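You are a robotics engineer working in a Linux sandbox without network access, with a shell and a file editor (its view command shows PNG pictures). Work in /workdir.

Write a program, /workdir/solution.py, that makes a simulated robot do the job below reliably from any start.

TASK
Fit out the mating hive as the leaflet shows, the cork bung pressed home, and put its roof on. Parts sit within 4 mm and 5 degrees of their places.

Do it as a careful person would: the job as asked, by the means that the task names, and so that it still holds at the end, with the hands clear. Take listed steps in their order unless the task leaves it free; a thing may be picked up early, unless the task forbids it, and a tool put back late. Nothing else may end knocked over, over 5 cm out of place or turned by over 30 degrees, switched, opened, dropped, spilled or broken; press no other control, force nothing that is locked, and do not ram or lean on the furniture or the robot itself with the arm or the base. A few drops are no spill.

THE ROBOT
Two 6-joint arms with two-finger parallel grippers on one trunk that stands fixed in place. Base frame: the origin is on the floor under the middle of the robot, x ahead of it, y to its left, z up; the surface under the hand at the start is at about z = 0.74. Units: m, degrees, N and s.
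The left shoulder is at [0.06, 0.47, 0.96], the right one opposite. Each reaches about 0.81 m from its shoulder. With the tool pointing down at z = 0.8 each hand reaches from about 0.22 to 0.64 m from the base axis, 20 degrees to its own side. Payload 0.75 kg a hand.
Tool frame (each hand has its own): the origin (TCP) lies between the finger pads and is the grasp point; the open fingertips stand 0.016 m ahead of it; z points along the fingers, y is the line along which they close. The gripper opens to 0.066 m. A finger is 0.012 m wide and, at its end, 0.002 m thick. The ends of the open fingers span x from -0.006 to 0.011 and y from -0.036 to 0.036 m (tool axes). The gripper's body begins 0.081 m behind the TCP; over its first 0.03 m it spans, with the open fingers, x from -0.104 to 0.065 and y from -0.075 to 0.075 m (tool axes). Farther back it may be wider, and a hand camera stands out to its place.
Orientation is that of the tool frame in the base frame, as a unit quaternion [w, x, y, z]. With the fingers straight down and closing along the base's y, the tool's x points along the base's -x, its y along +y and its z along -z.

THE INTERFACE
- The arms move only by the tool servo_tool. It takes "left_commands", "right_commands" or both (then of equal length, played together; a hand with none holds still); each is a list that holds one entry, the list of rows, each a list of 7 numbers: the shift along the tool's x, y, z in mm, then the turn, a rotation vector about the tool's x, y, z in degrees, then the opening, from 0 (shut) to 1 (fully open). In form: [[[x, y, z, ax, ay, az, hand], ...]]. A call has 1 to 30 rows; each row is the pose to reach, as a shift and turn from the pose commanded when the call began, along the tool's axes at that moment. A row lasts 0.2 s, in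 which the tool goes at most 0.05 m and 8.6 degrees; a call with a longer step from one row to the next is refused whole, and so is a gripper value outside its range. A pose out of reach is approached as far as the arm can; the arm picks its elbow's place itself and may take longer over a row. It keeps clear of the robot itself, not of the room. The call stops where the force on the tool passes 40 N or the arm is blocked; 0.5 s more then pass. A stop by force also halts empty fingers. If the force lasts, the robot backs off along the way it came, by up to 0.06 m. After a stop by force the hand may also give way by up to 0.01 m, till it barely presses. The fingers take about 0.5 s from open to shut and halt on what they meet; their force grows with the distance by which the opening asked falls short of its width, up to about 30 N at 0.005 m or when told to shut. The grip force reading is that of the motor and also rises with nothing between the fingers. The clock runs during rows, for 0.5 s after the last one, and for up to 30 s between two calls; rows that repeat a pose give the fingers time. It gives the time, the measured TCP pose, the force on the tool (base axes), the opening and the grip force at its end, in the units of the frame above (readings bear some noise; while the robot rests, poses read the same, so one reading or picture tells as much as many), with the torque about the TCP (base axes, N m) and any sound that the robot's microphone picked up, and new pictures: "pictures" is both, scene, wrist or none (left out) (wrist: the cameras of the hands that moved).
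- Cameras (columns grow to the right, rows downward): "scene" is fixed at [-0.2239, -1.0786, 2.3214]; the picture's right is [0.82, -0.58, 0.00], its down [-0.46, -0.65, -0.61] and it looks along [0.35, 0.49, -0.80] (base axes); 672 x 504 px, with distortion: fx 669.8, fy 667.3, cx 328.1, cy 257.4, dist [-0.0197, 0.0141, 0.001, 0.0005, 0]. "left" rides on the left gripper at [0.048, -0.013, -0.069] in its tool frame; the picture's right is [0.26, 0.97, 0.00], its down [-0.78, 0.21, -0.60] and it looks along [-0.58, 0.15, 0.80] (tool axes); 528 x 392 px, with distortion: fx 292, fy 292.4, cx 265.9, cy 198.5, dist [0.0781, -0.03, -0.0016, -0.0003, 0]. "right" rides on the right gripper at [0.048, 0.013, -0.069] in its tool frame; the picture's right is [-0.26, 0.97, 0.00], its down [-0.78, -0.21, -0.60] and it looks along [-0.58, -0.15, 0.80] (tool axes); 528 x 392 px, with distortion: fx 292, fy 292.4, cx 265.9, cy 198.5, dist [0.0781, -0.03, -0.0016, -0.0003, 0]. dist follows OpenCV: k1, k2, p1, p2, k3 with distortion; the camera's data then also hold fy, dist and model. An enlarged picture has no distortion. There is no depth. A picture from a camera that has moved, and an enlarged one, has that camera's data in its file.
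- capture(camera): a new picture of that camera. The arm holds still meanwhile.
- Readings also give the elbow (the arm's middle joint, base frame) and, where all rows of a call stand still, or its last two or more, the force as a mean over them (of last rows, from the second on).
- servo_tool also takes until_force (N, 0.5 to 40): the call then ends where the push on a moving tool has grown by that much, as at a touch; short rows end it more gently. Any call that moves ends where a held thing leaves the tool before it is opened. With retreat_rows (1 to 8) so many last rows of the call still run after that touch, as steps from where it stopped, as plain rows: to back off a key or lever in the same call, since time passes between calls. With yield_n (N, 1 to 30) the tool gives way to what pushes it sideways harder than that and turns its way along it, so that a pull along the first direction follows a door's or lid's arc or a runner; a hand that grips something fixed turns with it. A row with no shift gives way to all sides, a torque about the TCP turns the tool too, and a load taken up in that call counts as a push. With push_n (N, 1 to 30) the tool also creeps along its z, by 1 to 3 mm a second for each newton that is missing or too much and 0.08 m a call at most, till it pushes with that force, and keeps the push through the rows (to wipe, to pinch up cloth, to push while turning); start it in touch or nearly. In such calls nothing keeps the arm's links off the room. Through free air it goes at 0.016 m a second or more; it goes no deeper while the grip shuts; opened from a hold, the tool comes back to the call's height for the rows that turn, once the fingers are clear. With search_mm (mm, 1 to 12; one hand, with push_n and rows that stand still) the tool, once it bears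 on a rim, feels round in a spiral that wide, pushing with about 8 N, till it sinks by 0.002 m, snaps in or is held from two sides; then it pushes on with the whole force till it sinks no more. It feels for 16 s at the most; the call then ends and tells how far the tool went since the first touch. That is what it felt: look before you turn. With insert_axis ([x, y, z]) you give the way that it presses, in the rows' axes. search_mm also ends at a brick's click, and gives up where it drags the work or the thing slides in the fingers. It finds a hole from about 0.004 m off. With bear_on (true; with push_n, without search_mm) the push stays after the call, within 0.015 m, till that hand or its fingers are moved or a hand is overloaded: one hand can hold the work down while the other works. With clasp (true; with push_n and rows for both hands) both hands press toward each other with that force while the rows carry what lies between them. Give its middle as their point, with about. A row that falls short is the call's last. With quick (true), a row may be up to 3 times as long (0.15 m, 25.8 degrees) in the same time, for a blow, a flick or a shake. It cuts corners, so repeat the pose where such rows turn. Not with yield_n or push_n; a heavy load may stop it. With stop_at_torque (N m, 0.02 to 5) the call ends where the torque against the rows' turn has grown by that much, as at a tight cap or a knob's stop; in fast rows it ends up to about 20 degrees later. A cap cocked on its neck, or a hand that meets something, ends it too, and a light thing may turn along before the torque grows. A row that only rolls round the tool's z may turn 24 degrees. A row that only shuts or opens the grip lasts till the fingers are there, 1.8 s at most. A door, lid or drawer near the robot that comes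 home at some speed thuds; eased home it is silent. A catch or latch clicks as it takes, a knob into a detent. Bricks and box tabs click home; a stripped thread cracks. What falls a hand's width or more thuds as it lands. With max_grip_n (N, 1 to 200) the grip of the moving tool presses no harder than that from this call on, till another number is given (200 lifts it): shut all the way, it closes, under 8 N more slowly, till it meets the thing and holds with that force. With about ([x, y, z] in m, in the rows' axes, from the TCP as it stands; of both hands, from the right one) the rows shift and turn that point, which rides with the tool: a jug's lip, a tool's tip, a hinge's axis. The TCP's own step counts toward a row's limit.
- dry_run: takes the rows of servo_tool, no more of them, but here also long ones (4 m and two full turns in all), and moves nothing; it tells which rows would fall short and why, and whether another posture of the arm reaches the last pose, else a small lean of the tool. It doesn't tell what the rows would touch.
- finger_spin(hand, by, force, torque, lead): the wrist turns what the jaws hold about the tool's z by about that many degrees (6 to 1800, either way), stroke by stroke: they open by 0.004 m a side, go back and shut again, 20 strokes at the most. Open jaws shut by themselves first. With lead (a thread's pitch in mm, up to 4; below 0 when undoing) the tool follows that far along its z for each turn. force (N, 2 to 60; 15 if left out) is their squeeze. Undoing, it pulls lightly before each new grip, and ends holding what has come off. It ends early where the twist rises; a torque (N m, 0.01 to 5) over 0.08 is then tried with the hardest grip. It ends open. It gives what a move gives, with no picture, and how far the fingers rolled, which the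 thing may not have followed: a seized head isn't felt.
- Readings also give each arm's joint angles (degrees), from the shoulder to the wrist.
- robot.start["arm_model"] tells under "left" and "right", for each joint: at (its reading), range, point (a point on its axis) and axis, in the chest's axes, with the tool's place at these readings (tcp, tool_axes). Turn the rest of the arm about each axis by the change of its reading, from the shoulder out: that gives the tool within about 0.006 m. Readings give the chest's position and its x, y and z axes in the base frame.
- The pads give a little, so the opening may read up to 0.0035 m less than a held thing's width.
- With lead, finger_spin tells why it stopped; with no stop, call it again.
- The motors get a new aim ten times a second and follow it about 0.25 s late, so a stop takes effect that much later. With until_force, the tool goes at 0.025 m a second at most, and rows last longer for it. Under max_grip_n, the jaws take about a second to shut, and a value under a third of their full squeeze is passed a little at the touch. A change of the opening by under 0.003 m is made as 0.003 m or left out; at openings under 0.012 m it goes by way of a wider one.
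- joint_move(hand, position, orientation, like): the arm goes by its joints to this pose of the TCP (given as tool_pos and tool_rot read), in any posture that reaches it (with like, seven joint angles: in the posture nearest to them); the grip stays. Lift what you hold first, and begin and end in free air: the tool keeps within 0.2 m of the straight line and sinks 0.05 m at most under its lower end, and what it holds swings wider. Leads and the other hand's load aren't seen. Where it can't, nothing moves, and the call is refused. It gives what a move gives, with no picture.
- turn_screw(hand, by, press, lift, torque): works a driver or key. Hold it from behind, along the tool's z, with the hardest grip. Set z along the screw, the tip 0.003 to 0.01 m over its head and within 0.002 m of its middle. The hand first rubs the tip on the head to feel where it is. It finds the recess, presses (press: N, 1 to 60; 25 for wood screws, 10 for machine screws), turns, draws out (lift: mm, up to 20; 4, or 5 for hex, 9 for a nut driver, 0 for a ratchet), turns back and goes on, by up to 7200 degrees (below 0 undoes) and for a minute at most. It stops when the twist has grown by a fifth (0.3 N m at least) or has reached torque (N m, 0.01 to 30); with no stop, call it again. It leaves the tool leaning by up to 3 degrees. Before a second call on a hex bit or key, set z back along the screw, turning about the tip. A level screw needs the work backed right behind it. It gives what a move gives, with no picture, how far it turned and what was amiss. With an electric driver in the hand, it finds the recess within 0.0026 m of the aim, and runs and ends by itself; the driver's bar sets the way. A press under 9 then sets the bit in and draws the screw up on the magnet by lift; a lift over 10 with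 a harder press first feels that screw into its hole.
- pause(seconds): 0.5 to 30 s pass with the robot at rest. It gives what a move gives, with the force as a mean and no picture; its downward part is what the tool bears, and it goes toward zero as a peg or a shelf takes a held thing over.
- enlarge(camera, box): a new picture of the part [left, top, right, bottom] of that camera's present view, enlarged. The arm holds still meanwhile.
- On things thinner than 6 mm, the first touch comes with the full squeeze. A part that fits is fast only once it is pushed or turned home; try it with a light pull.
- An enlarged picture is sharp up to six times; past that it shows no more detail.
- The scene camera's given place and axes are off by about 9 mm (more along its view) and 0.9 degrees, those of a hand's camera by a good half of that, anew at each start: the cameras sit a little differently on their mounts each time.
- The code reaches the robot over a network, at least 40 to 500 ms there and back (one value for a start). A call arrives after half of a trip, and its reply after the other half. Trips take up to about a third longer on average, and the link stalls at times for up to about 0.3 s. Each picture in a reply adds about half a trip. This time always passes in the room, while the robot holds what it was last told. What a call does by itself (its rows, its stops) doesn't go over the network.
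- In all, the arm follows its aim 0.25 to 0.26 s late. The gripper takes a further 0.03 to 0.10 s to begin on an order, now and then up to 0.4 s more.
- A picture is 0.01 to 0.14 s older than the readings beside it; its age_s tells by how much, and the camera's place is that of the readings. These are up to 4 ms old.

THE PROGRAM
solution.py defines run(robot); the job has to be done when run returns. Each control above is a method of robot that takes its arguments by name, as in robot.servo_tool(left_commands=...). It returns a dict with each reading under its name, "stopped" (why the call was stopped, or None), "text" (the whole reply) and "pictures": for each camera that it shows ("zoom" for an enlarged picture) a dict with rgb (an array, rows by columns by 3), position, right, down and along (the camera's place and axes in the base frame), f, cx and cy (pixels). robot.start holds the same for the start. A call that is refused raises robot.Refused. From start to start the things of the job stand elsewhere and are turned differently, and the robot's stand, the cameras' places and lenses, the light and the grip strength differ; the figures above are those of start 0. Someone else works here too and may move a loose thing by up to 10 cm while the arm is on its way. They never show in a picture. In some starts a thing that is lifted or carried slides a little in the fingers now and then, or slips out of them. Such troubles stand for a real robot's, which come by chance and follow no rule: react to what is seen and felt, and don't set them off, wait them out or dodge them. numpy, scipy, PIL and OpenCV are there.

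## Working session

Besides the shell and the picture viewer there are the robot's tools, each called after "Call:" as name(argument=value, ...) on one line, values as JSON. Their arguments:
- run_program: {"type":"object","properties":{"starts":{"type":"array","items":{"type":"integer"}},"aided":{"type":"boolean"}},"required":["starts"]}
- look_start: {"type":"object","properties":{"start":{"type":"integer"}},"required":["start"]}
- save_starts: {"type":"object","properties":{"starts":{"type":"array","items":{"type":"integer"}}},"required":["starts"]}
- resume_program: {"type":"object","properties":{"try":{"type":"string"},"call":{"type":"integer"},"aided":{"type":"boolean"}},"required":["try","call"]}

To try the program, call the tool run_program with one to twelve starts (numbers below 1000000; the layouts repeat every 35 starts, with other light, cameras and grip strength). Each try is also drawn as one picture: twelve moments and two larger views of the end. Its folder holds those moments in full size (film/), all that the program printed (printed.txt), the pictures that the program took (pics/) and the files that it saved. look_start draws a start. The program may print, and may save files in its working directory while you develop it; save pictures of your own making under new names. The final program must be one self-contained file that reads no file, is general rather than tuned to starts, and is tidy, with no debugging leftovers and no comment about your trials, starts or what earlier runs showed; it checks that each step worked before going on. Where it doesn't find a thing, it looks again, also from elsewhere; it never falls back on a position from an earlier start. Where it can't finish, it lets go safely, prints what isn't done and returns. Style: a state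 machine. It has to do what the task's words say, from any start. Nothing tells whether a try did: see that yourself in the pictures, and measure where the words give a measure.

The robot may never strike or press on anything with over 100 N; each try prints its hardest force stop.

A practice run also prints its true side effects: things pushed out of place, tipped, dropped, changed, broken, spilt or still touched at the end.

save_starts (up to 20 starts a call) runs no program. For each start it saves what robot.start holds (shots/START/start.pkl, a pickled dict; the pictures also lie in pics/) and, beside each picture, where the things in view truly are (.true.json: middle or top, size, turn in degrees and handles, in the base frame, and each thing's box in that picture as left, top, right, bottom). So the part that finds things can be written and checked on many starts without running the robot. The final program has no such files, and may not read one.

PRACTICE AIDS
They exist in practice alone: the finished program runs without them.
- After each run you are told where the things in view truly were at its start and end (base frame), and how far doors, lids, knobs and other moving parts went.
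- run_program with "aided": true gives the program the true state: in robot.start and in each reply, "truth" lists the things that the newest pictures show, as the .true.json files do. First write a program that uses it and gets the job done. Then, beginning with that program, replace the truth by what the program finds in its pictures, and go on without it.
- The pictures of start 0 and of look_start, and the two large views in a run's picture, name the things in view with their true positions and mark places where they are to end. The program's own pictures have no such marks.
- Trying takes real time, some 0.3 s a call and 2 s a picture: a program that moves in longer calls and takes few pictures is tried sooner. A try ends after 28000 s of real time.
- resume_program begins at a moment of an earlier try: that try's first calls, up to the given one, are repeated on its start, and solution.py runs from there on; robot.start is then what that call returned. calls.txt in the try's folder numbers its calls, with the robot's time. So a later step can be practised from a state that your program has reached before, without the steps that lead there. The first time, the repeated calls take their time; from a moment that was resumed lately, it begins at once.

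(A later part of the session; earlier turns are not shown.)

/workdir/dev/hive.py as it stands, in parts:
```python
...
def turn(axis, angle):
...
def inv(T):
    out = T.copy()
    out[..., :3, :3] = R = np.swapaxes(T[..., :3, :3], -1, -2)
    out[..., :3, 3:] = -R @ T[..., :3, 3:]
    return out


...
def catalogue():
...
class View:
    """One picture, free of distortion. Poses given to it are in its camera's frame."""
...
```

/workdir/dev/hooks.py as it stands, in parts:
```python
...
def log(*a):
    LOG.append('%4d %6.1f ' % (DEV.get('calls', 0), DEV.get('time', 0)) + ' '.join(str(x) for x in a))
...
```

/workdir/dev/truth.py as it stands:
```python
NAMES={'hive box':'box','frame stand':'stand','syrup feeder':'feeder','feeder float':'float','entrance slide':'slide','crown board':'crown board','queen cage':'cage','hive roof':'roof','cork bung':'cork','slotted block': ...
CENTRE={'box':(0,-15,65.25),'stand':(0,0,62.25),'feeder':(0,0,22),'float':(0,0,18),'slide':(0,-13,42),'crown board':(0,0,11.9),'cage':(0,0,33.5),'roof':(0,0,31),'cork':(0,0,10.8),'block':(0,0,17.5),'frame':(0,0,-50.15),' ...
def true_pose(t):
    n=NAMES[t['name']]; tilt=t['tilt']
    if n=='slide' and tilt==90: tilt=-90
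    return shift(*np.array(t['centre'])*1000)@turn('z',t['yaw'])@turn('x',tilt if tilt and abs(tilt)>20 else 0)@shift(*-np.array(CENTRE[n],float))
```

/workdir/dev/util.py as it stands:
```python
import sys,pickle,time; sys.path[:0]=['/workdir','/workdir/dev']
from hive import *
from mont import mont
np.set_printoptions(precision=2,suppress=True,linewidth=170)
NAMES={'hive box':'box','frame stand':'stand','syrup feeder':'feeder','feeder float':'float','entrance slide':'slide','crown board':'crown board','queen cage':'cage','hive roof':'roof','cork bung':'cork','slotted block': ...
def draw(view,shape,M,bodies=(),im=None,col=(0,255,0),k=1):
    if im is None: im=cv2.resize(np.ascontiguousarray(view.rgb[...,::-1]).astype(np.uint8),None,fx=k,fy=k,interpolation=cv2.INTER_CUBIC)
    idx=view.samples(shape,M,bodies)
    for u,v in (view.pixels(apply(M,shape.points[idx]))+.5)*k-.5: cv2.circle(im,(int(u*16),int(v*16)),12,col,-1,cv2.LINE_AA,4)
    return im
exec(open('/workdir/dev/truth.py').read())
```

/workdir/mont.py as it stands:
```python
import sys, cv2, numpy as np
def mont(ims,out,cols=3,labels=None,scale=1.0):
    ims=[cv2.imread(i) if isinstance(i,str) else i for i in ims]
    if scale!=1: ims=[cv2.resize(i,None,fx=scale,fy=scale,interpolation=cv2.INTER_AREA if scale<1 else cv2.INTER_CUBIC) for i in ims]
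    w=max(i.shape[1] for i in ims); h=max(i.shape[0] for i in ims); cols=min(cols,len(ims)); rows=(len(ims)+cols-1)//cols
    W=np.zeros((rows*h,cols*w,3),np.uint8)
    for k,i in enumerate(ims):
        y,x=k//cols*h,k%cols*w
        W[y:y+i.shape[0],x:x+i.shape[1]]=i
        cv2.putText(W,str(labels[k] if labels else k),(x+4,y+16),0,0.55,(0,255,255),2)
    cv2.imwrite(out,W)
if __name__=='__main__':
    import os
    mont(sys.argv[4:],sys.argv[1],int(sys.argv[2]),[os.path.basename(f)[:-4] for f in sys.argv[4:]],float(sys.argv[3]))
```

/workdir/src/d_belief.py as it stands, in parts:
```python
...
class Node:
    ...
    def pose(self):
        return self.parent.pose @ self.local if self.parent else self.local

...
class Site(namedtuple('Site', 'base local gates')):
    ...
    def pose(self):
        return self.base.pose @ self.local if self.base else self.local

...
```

View /workdir/pics/a.png

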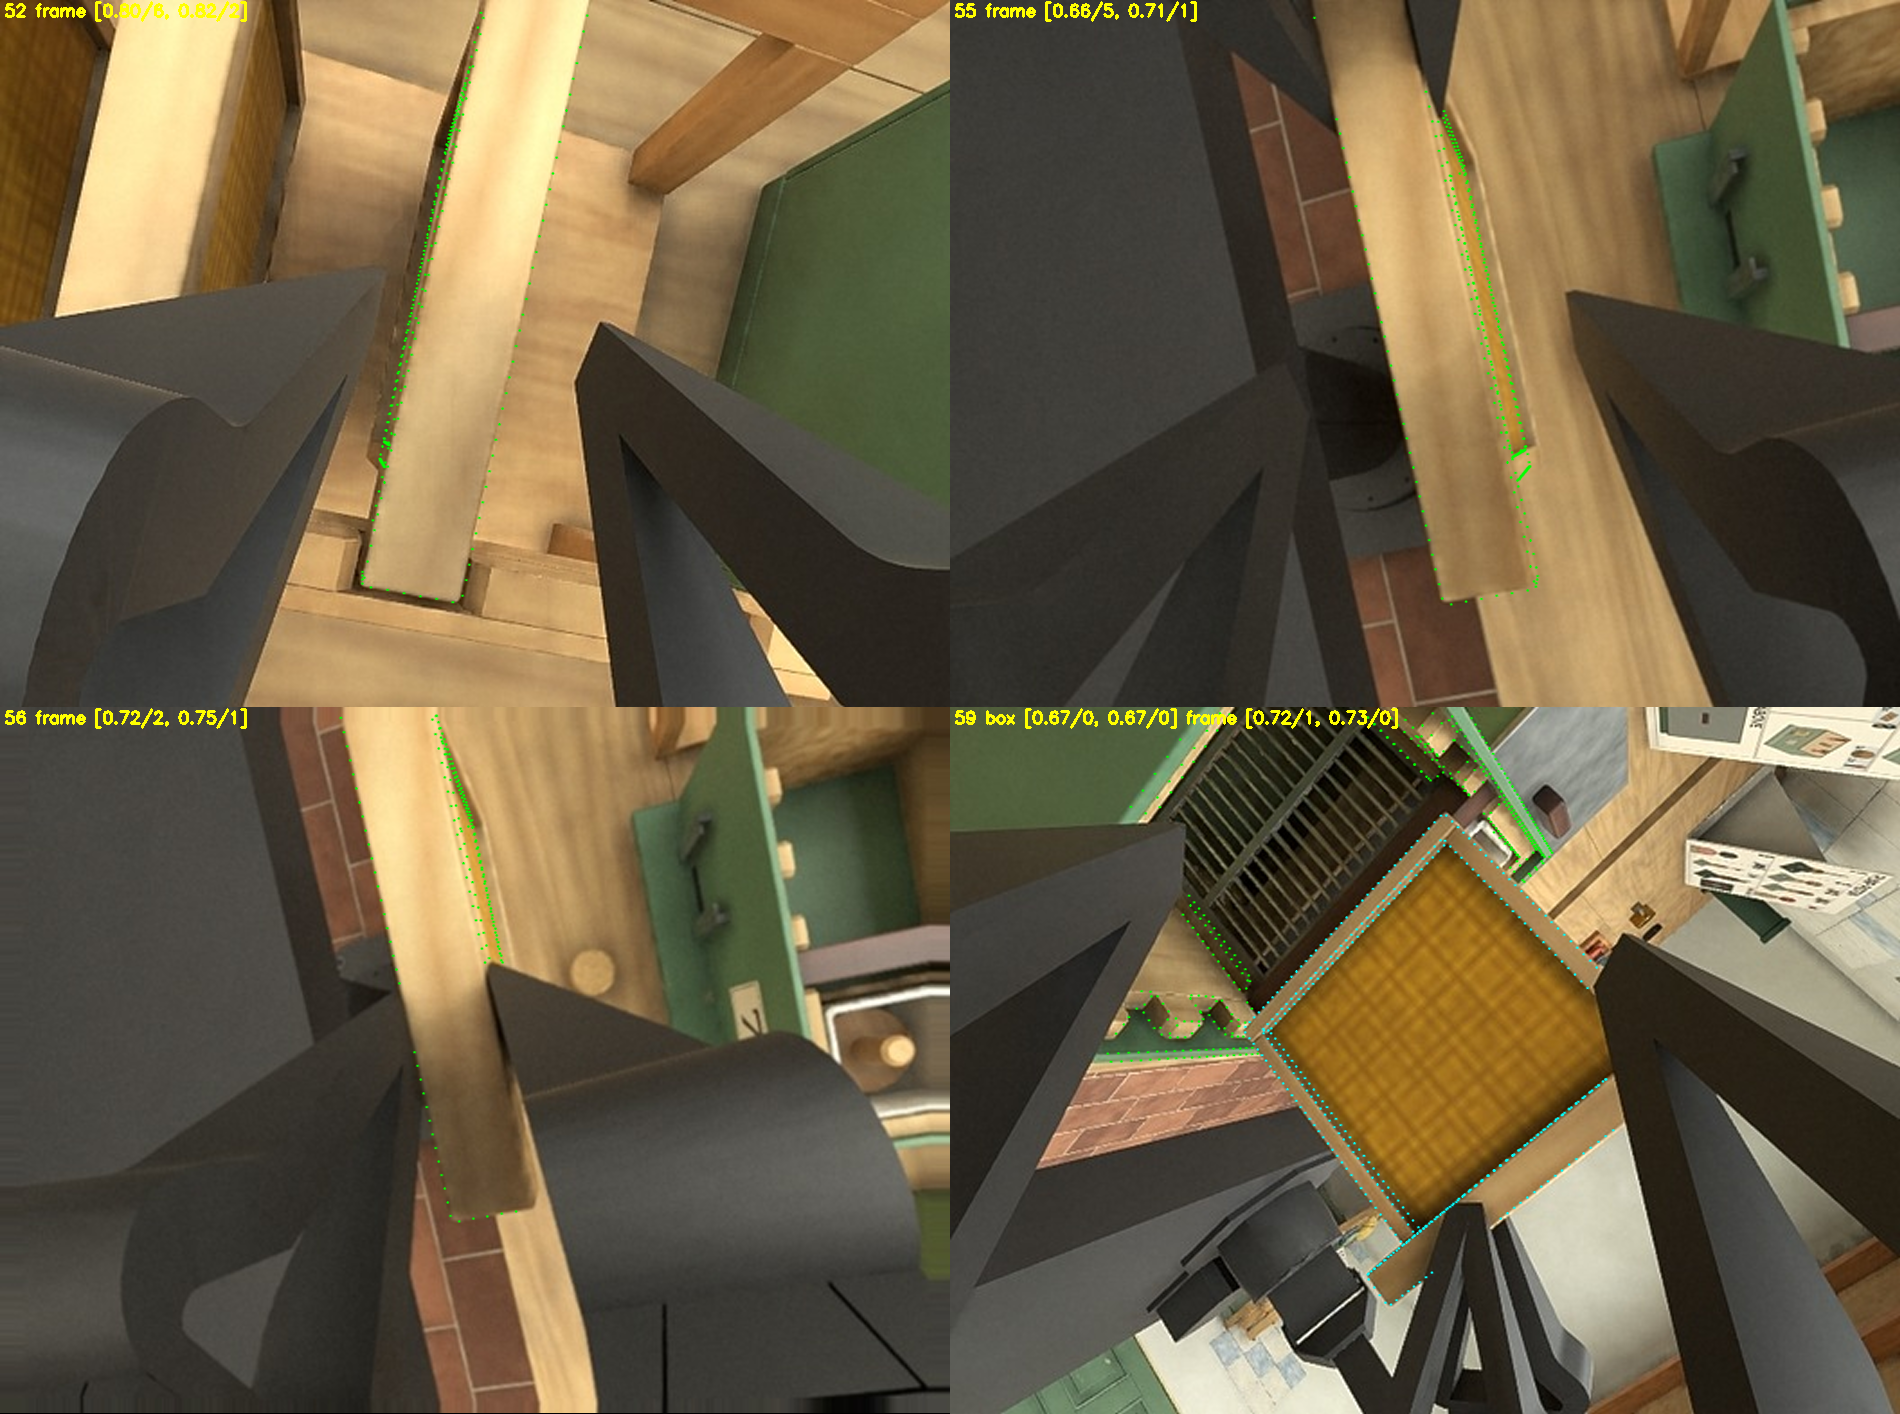

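```bash
cd /workdir && cat >> dev/util.py <<'E'
import glob
def load(run):
    d=[x for x in glob.glob('/workdir/runs/%s*'%run)]; d=[x for x in d if x.endswith(run)] or d
    return pickle.load(open(d[0]+'/log.pkl','rb'))['pics']
def view_of(p): return View(cv2.imdecode(p['jpg'],1)[...,::-1].copy(),p['focal'],p['centre'])
def crop(im,k,u,v,w,h): return im[int(v*k):int((v+h)*k),int(u*k):int((u+w)*k)]
E
cd dev; python3 - <<'E'
from util import *
P=load('011'); K=catalogue(); ims=[]
for n,(u,v) in ((51,(170,40)),(52,(180,30))):
    p=P[n]; V=view_of(p); f=p['fits'][-1]
    T=f['C']@f['after']; T0=pose(T[:3,3])@turn('z',np.degrees(np.arctan2(T[1,0],T[0,0]))); M=inv(f['C'])@T0
    raw=cv2.resize(V.rgb[...,::-1].copy(),None,fx=4,fy=4,interpolation=cv2.INTER_CUBIC); raw=(255*(raw/255.)**.6).astype(np.uint8)
    ims+=[crop(raw,4,u,v,120,300),crop(draw(V,K['frame'].shape,M,im=raw.copy(),k=4),4,u,v,120,300)]
mont(ims,'/workdir/pics/a.png',4)
E
```

```text
(no output)
```

View /workdir/pics/a.png

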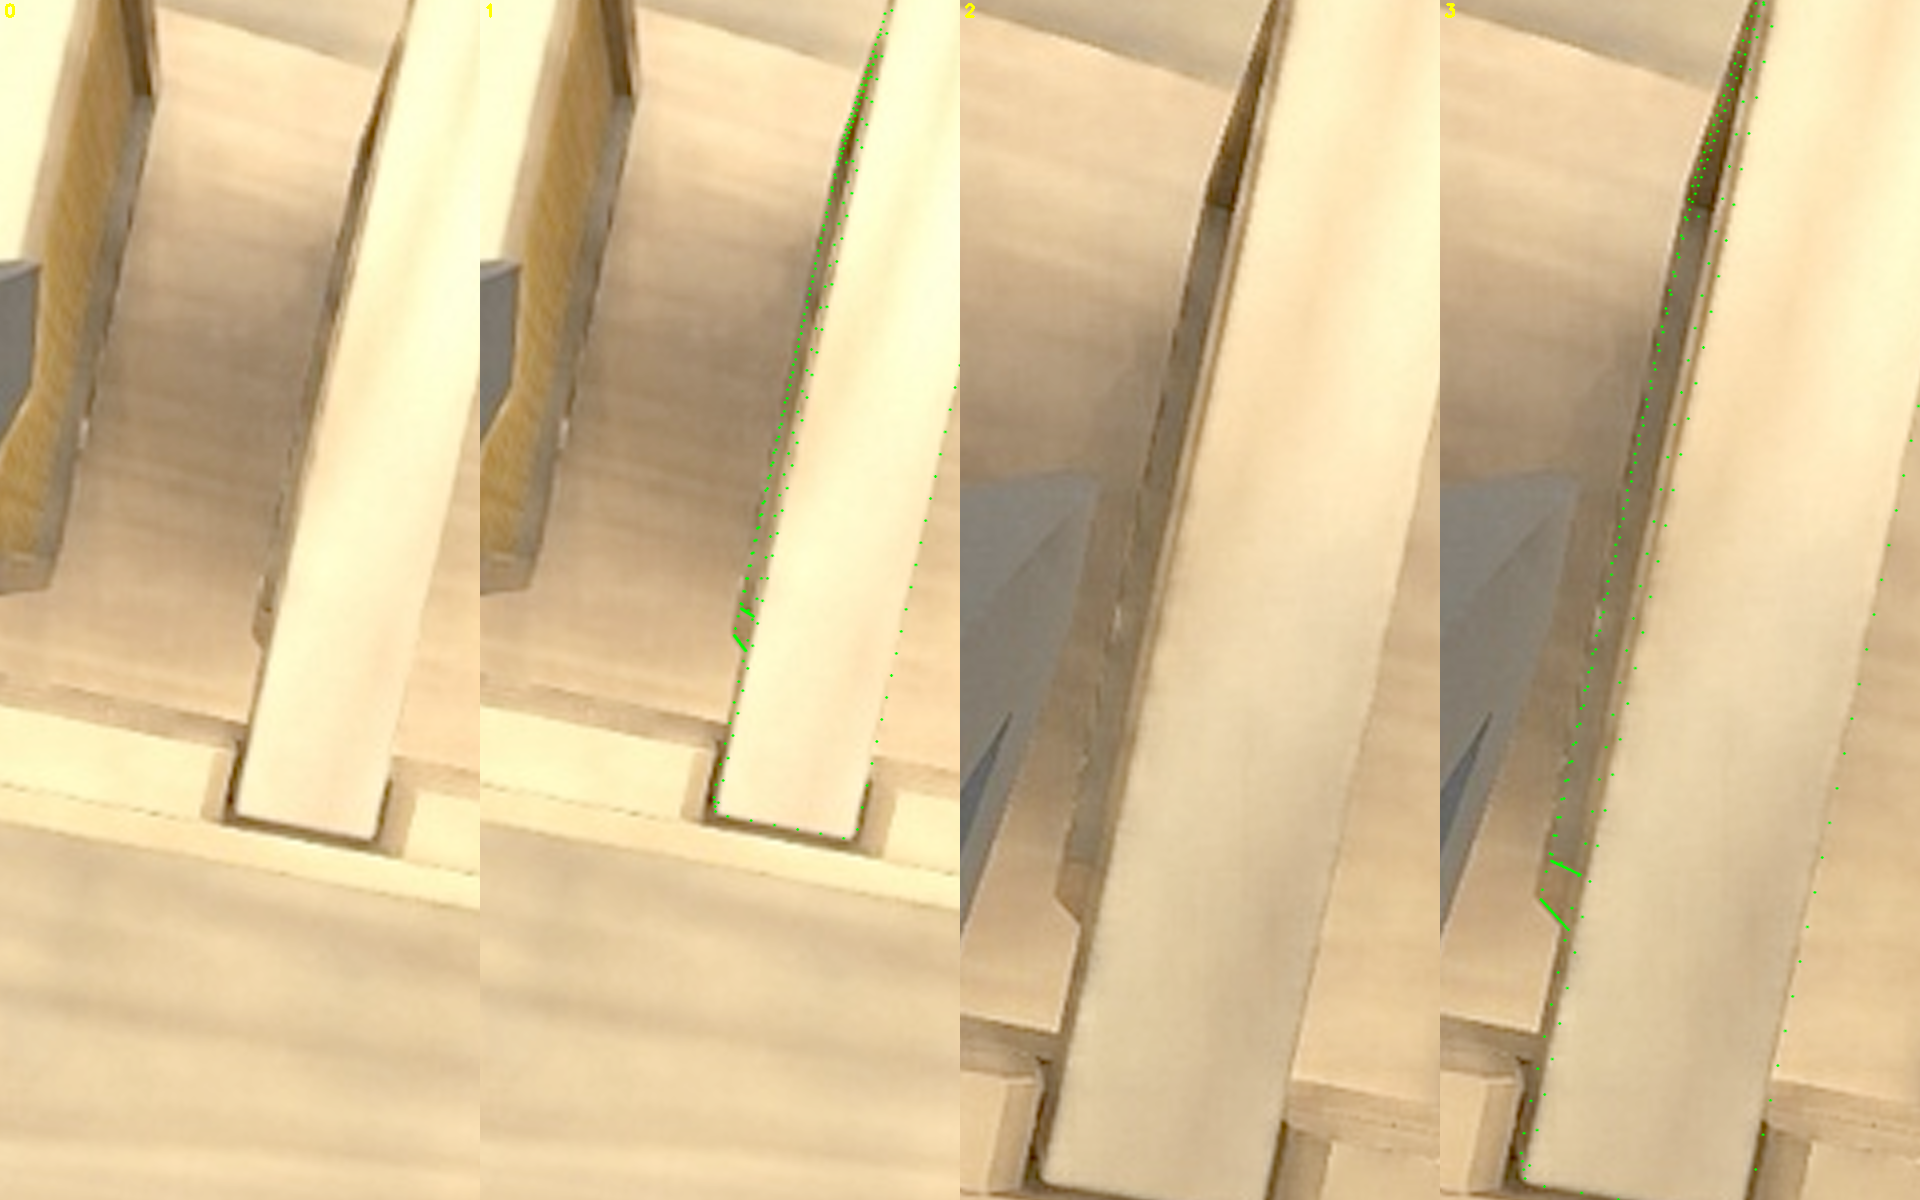

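```bash
cd /workdir && awk '$1>735' runs/011_start8/log.txt | grep -v "swing\|settle" | sed 's/  */ /g' | awk '{$2="";print}' | cut -c1-140 | awk '/== reach slide/{f=1} f' | head -105
```

```text
808  == reach slide
811  pic 209 right slide True 0.77/2 0.77/0 len 481 moved [ 1.1 1.7 -1. -0.2 0.1 -0.1] vs truth [-1. -0.3 -1.3] tilt 90/90
811  == grasp slide
813  pic 210 right slide True 0.76/0 0.76/0 len 450 moved [-0. 0.1 -0.2 -0. -0. 0. ] vs truth [-1. -0.2 -1.3] tilt 90/90
817  jaws right 0 -> 14.9 force 30.6
820  pic 211 right slide True 0.76/1 0.76/0 len 270 moved [-0.1 -1.5 0.5 -0. 0. 0.1] vs truth [-0.6 -1.1 -1.3] tilt 89/90
820  in hand [ 0.6 0.1 -1.4 -0. 0. -0. ]
820  PLAN slide 0.0 R45>box
820  == carry slide
825  == insert slide
828  pic 212 left box True 0.71/2 0.71/0 len 1696 moved [ 0.3 1.4 0. 0.1 -0. 0.1] vs truth [1.1 0.2 0.3] tilt 0/0
828  pic 212 left slide True 0.77/1 0.76/0 len 463 moved [-0. 0.6 -0.1 0.3 -0.1 -0. ] vs truth [ 0.4 1.1 -0.3] tilt 1/0
829  pic 213 right box True 0.76/4 0.76/2 len 1412 moved [-0.9 0.8 0.7 0.1 0. 0.1] vs truth [1.1 0.3 0.3] tilt 0/0
829  pic 213 right slide True 0.69/4 0.70/0 len 280 moved [-0. -0.3 -0. -0.1 0.1 -0.1] vs truth [0.6 1.2 0.9] tilt 1/1
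833  lower 51.0 True at [ 0.7 -0.1 50.5 -0.1 -0. 0.3]
838  lower -1.5 True at [-0.2 0. 1.2 -0.1 0.1 0. ]
838  == release slide
839  jaws right 21 -> 20.8 force 0.0
842  jaws right 66 -> 66.0 force 0.0
843  pic 214 right box True 0.75/4 0.75/1 len 1174 moved [-0.2 0.1 -0.2 -0.2 0. 0.2] vs truth [1.1 0.2 0.3] tilt 0/0
843  pic 214 right slide True 0.70/6 0.68/1 len 299 moved [-1.4 -1.5 1.6 0.4 0.5 -0.4] vs truth [-0.2 0.8 -0.6] tilt 2/1
844  pic 215 left box True 0.70/2 0.70/0 len 1065 moved [-0.1 0.3 -0.1 0. -0. 0. ] vs truth [1.1 0.2 0.3] tilt 0/0
844  pic 215 left slide True 0.72/1 0.74/0 len 302 moved [-0. 0.2 -0.1 0.2 -0.1 0.2] vs truth [-0.1 0.8 -0.7] tilt 2/1
844  RELEASED slide off [-1.3 -1.3 1.4 0.5 0.4 -0.2]
844  PLAN crown board 10.5 L0>(410,420) L45>box
844  == reach crown board
847  pic 216 left crown board True 0.76/1 0.76/0 len 579 moved [-0.5 0.2 -0.4 -0. 0. 0.1] vs truth [-0.5 1.1 -0.1] tilt 0/0
847  == grasp crown board
849  pic 217 left crown board True 0.76/0 0.77/0 len 446 moved [ 0.1 -0. -0.1 -0. 0. 0. ] vs truth [-0.5 1.1 -0.1] tilt 0/0
854  jaws left 0 -> 15.2 force 31.6
857  pic 218 left crown board True 0.73/0 0.73/0 len 342 moved [ 0.3 0. 0.4 -0. -0. -0. ] vs truth [-0.7 1.5 0.5] tilt 0/0
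857  in hand [-0. -0.2 -0.4 0. 0. 0. ]
857  PLAN crown board 10.6 L0>(410,420) L45>box
857  == carry crown board
858  == insert crown board
863  lower -1.5 True at [ 0.8 1.4 -0.6 0.1 -0.2 0.1]
863  == release crown board
864  jaws left 20 -> 19.1 force 0.0
867  jaws left 66 -> 66.0 force 0.0
868  pic 219 left crown board True 0.74/3 0.74/1 len 571 moved [ 2.5 2. -0.4 -0.1 0. 0.2] vs truth [-2.4 2.2 -0.1] tilt 0/0
868  RELEASED crown board off [ 1.5 1. -0. -0. 0. 0.3]
868  PLAN crown board 4.6 L45>box
868  == reach crown board
870  pic 220 left crown board True 0.75/4 0.75/3 len 595 moved [-1. 0.8 -1.1 0.1 0.2 0.1] vs truth [-2.4 2.4 -0.1] tilt 0/0
870  == grasp crown board
872  pic 221 left crown board True 0.75/1 0.75/1 len 452 moved [-0.1 -0.1 -0.4 0.1 0. 0. ] vs truth [-2.4 2.3 -0.1] tilt 0/0
876  jaws left 0 -> 43.2 force 30.8
879  pic 222 left crown board True 0.71/1 0.71/0 len 387 moved [-1.2 -0.1 -0.5 0.2 0. 0.1] vs truth [-2.9 2.6 -0.8] tilt 1/0
879  in hand [-1.2 0.1 -0.5 0.2 -0. 0. ]
879  PLAN crown board 0.3 L45>box
879  == carry crown board
883  == insert crown board
886  pic 223 right box True 0.78/9 0.77/4 len 1228 moved [-0.5 -0.7 0.7 -0.2 -0.2 -0. ] vs truth [0.6 0.6 0.4] tilt 0/0
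886  pic 223 right crown board True 0.42/11 0.76/2 len 1055 moved [ 2.8 -0.1 -7.5 -0.3 -0.7 -0.1] vs truth [ 0.8 -0.2 -1.7] tilt 0/1
887  pic 224 left box None len 184 moved [0. 0. 0. 0. 0. 0.] vs truth [0.6 0.6 0.4] tilt 0/0
887  pic 224 left crown board True 0.72/15 0.72/0 len 399 moved [-2.1 0.1 1.1 0.1 -0.2 0.2] vs truth [ 0.1 -0.1 -1.9] tilt 1/1
893  pic 225 right box True 0.75/11 0.73/7 len 1131 moved [-0.4 0.1 0.5 0.1 -0.1 -0.1] vs truth [0.6 0.7 0.4] tilt 0/0
893  pic 225 right crown board True 0.76/5 0.76/0 len 1159 moved [ 0.4 0.5 -0.4 -0. 0. -0. ] vs truth [ 0.8 0.3 -2.1] tilt 0/0
894  pic 226 left box None len 48 moved [0. 0. 0. 0. 0. 0.] vs truth [0.5 0.7 0.4] tilt 0/0
894  pic 226 left crown board True 0.72/1 0.71/0 len 399 moved [-0.1 0. 0.1 0. -0. 0. ] vs truth [ 0.4 -0.2 -2. ] tilt 0/0
895  lower -1.0 True at [ 0.3 -0.1 1.3 -0. -0.4 -0.1]
895  == release crown board
896  jaws left 47 -> 47.2 force 0.1
899  jaws left 66 -> 66.0 force 0.0
900  pic 227 left box True 0.72/4 0.73/8 len 711 moved [ 0.4 -0.1 -0.8 -0. -0. -0. ] vs truth [0.5 0.7 0.4] tilt 0/0
900  pic 227 left crown board True 0.81/11 0.81/1 len 667 moved [-0.7 -0.6 2.6 0. 1.6 0.1] vs truth [-0.2 0.6 -1. ] tilt 2/2
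901  pic 228 right box True 0.69/7 0.68/8 len 1240 moved [ 0.2 0.2 -0.8 0. -0.1 -0.1] vs truth [0.5 0.7 0.4] tilt 0/0
901  pic 228 right crown board True 0.78/7 0.78/0 len 1138 moved [ 0.6 0.2 -0.4 -0.1 0.2 -0.1] vs truth [-0.1 0.1 -1.3] tilt 2/2
901  RELEASED crown board off [-0.3 -0.5 2.1 -0.1 1.8 0. ]
901  PLAN cork 0.0 R0>box
901  == reach cork
904  pic 229 right cork True 0.58/0 0.58/0 len 243 moved [ 1.2 0.5 0. 0. 0. -0.1] vs truth [-0.2 1.1 -0.2] tilt 0/0
904  == grasp cork
906  pic 230 right cork True 0.52/0 0.52/0 len 243 moved [-0.2 0. -0.1 0. -0. -0. ] vs truth [-0.2 1. -0.2] tilt 0/0
912  jaws right 0 -> 28.4 force 30.8
915  pic 231 right cork True 0.58/3 0.57/0 len 207 moved [ 0.2 -2.5 0.5 0. -0.2 0. ] vs truth [-0.1 1.4 -1.2] tilt 0/0
915  in hand [ 2.4 -0.1 -0.5 0.2 -0. -0. ]
915  PLAN cork 0.2 R0>box
915  == carry cork
919  == insert cork
922  pic 232 left box True 0.80/2 0.79/1 len 371 moved [-0.7 -0.8 -0.4 -0.1 0.1 0. ] vs truth [0.5 0.6 0.3] tilt 0/0
922  pic 232 left cork True 0.62/1 0.62/0 len 177 moved [ 0.1 0.1 0.7 -0.1 0. -0. ] vs truth [ 0.7 1.3 -0.3] tilt 0/0
923  pic 233 right box True 0.78/4 0.81/0 len 359 moved [ 0.7 -0.4 0.2 -0.1 -0. -0. ] vs truth [0.5 0.6 0.3] tilt 0/0
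923  pic 233 right cork True 0.56/0 0.56/0 len 207 moved [-0. 0. -0.1 0. -0. 0. ] vs truth [-0. 0.9 -0. ] tilt 0/0
930  lower -1.0 False at [-0.7 -0.5 4.2 -0.2 0.2 -0.1]
932  pic 234 left box True 0.81/1 0.68/1 len 355 moved [ 0.1 -0.1 0. -0. -0. 0. ] vs truth [0.5 0.6 0.3] tilt 0/0
932  pic 234 left cork True 0.62/1 0.62/0 len 173 moved [-0.1 0.2 1.2 -0. 0. -0. ] vs truth [ 0.8 0.3 -0.2] tilt 0/0
933  pic 235 right box True 0.81/1 0.82/0 len 359 moved [ 0.2 -0.2 -0. -0. -0. -0. ] vs truth [0.5 0.5 0.3] tilt 0/0
933  pic 235 right cork True 0.56/2 0.56/0 len 207 moved [-0.1 -1. 0.1 -0.1 -0.1 -0. ] vs truth [ 0.1 0.9 -0. ] tilt 0/0
938  lower -1.0 False at [-0. 1. 4.7 0. 0.1 -0.1]
941  pic 236 left box True 0.78/1 0.73/3 len 366 moved [ 0.2 -0. 0.1 -0. -0. -0. ] vs truth [0.5 0.5 0.3] tilt 0/0
941  pic 236 left cork True 0.60/0 0.61/0 len 173 moved [ 0.1 -0.1 0.2 -0. 0.1 0. ] vs truth [ 0.5 0.6 -0.5] tilt 1/0
942  pic 237 right box True 0.81/1 0.81/0 len 359 moved [-0. -0.2 -0.1 -0. 0. -0. ] vs truth [0.4 0.5 0.3] tilt 0/0
942  pic 237 right cork True 0.56/0 0.56/0 len 207 moved [-0. -0.3 0.1 -0.2 -0. -0. ] vs truth [-0.2 0.3 -0.7] tilt 1/0
947  lower -1.0 False at [-0.6 0. 3.8 -0.1 0.3 -0.2]
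950  pic 238 left box True 0.77/1 0.77/0 len 370 moved [ 0.1 0. 0.1 -0. -0. -0. ] vs truth [0.4 0.5 0.3] tilt 0/0
950  pic 238 left cork True 0.61/0 0.62/0 len 173 moved [-0. 0. 0.5 0. 0. -0. ] vs truth [ 0.4 0.8 -0.6] tilt 0/0
951  pic 239 right box True 0.83/1 0.78/4 len 351 moved [ 0.4 -0. -0. -0. -0. -0. ] vs truth [0.4 0.5 0.3] tilt 0/0
951  pic 239 right cork True 0.55/0 0.56/0 len 207 moved [-0.1 -0.3 0. -0.1 -0.1 -0. ] vs truth [-0.2 0.6 0.4] tilt 0/0
955  lower -1.0 False at [-0.7 -0.5 3.8 -0.1 0. 0.4]
957  pic 240 left box False 0.34/0 0.46/3 len 374 moved [0. 0. 0. 0. 0. 0.] vs truth [0.4 0.5 0.3] tilt 0/0
957  pic 240 left cork True 0.61/0 0.61/0 len 177 moved [ 0.1 -0.1 0. -0.3 0.1 0.1] vs truth [ 0.3 2.1 -0.1] tilt 0/0
958  pic 241 right box True 0.82/2 0.80/0 len 347 moved [-0.4 -0.2 -0.1 0. 0. -0. ] vs truth [0.4 0.5 0.3] tilt 0/0
958  pic 241 right cork True 0.57/0 0.57/0 len 207 moved [-0.1 0. 0. -0. -0. -0. ] vs truth [-0.1 1.1 -0. ] tilt 0/0
959  lower -1.0 False at [-1.3 -0.3 4.6 0. 0.5 0. ]
```

```bash
cd /workdir && wc -l src/*.py dev/*.py && cat build.py
```

```text
   207 src/a_geometry.py
   119 src/b_parts.py
   179 src/c_vision.py
   120 src/d_belief.py
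   287 src/e_arm.py
   209 src/f_cell.py
   131 src/g_plan.py
     7 src/h_find.py
   181 src/j_job.py
    21 dev/aided.py
    11 dev/c1.py
    23 dev/c10.py
    11 dev/c11.py
     6 dev/c12.py
    20 dev/c13.py
    19 dev/c14.py
    15 dev/c2.py
     9 dev/c3.py
    13 dev/c4.py
    24 dev/c5.py
    27 dev/c6.py
    14 dev/c7.py
    47 dev/c8.py
    15 dev/c9.py
    10 dev/e1.py
     6 dev/e2.py
    16 dev/e3.py
    28 dev/e4.py
    54 dev/e5.py
    31 dev/fake.py
    75 dev/geo.py
  1440 dev/hive.py
    88 dev/hooks.py
    22 dev/kin.py
    19 dev/kin2.py
    43 dev/lib0.py
    31 dev/offline.py
     7 dev/study1.py
    16 dev/t_fingers.py
     6 dev/truth.py
    17 dev/util.py
   177 dev/vis.py
  3801 total
"""build.py [hooks files...] : src/*.py (+hooks) -> solution.py ; always also dev/hive.py (no hooks)"""
import sys,glob
src=''.join(open(f).read() for f in sorted(glob.glob('/workdir/src/[a-z]_*.py')))
open('/workdir/dev/hive.py','w').write(src)
if len(sys.argv)>1:
    extra=''.join('\n\n'+open(f).read() for f in sys.argv[1:] if f!='final')
    open('/workdir/solution.py','w').write(src+extra)
    print('solution.py',(src+extra).count('\n'),'lines')
```

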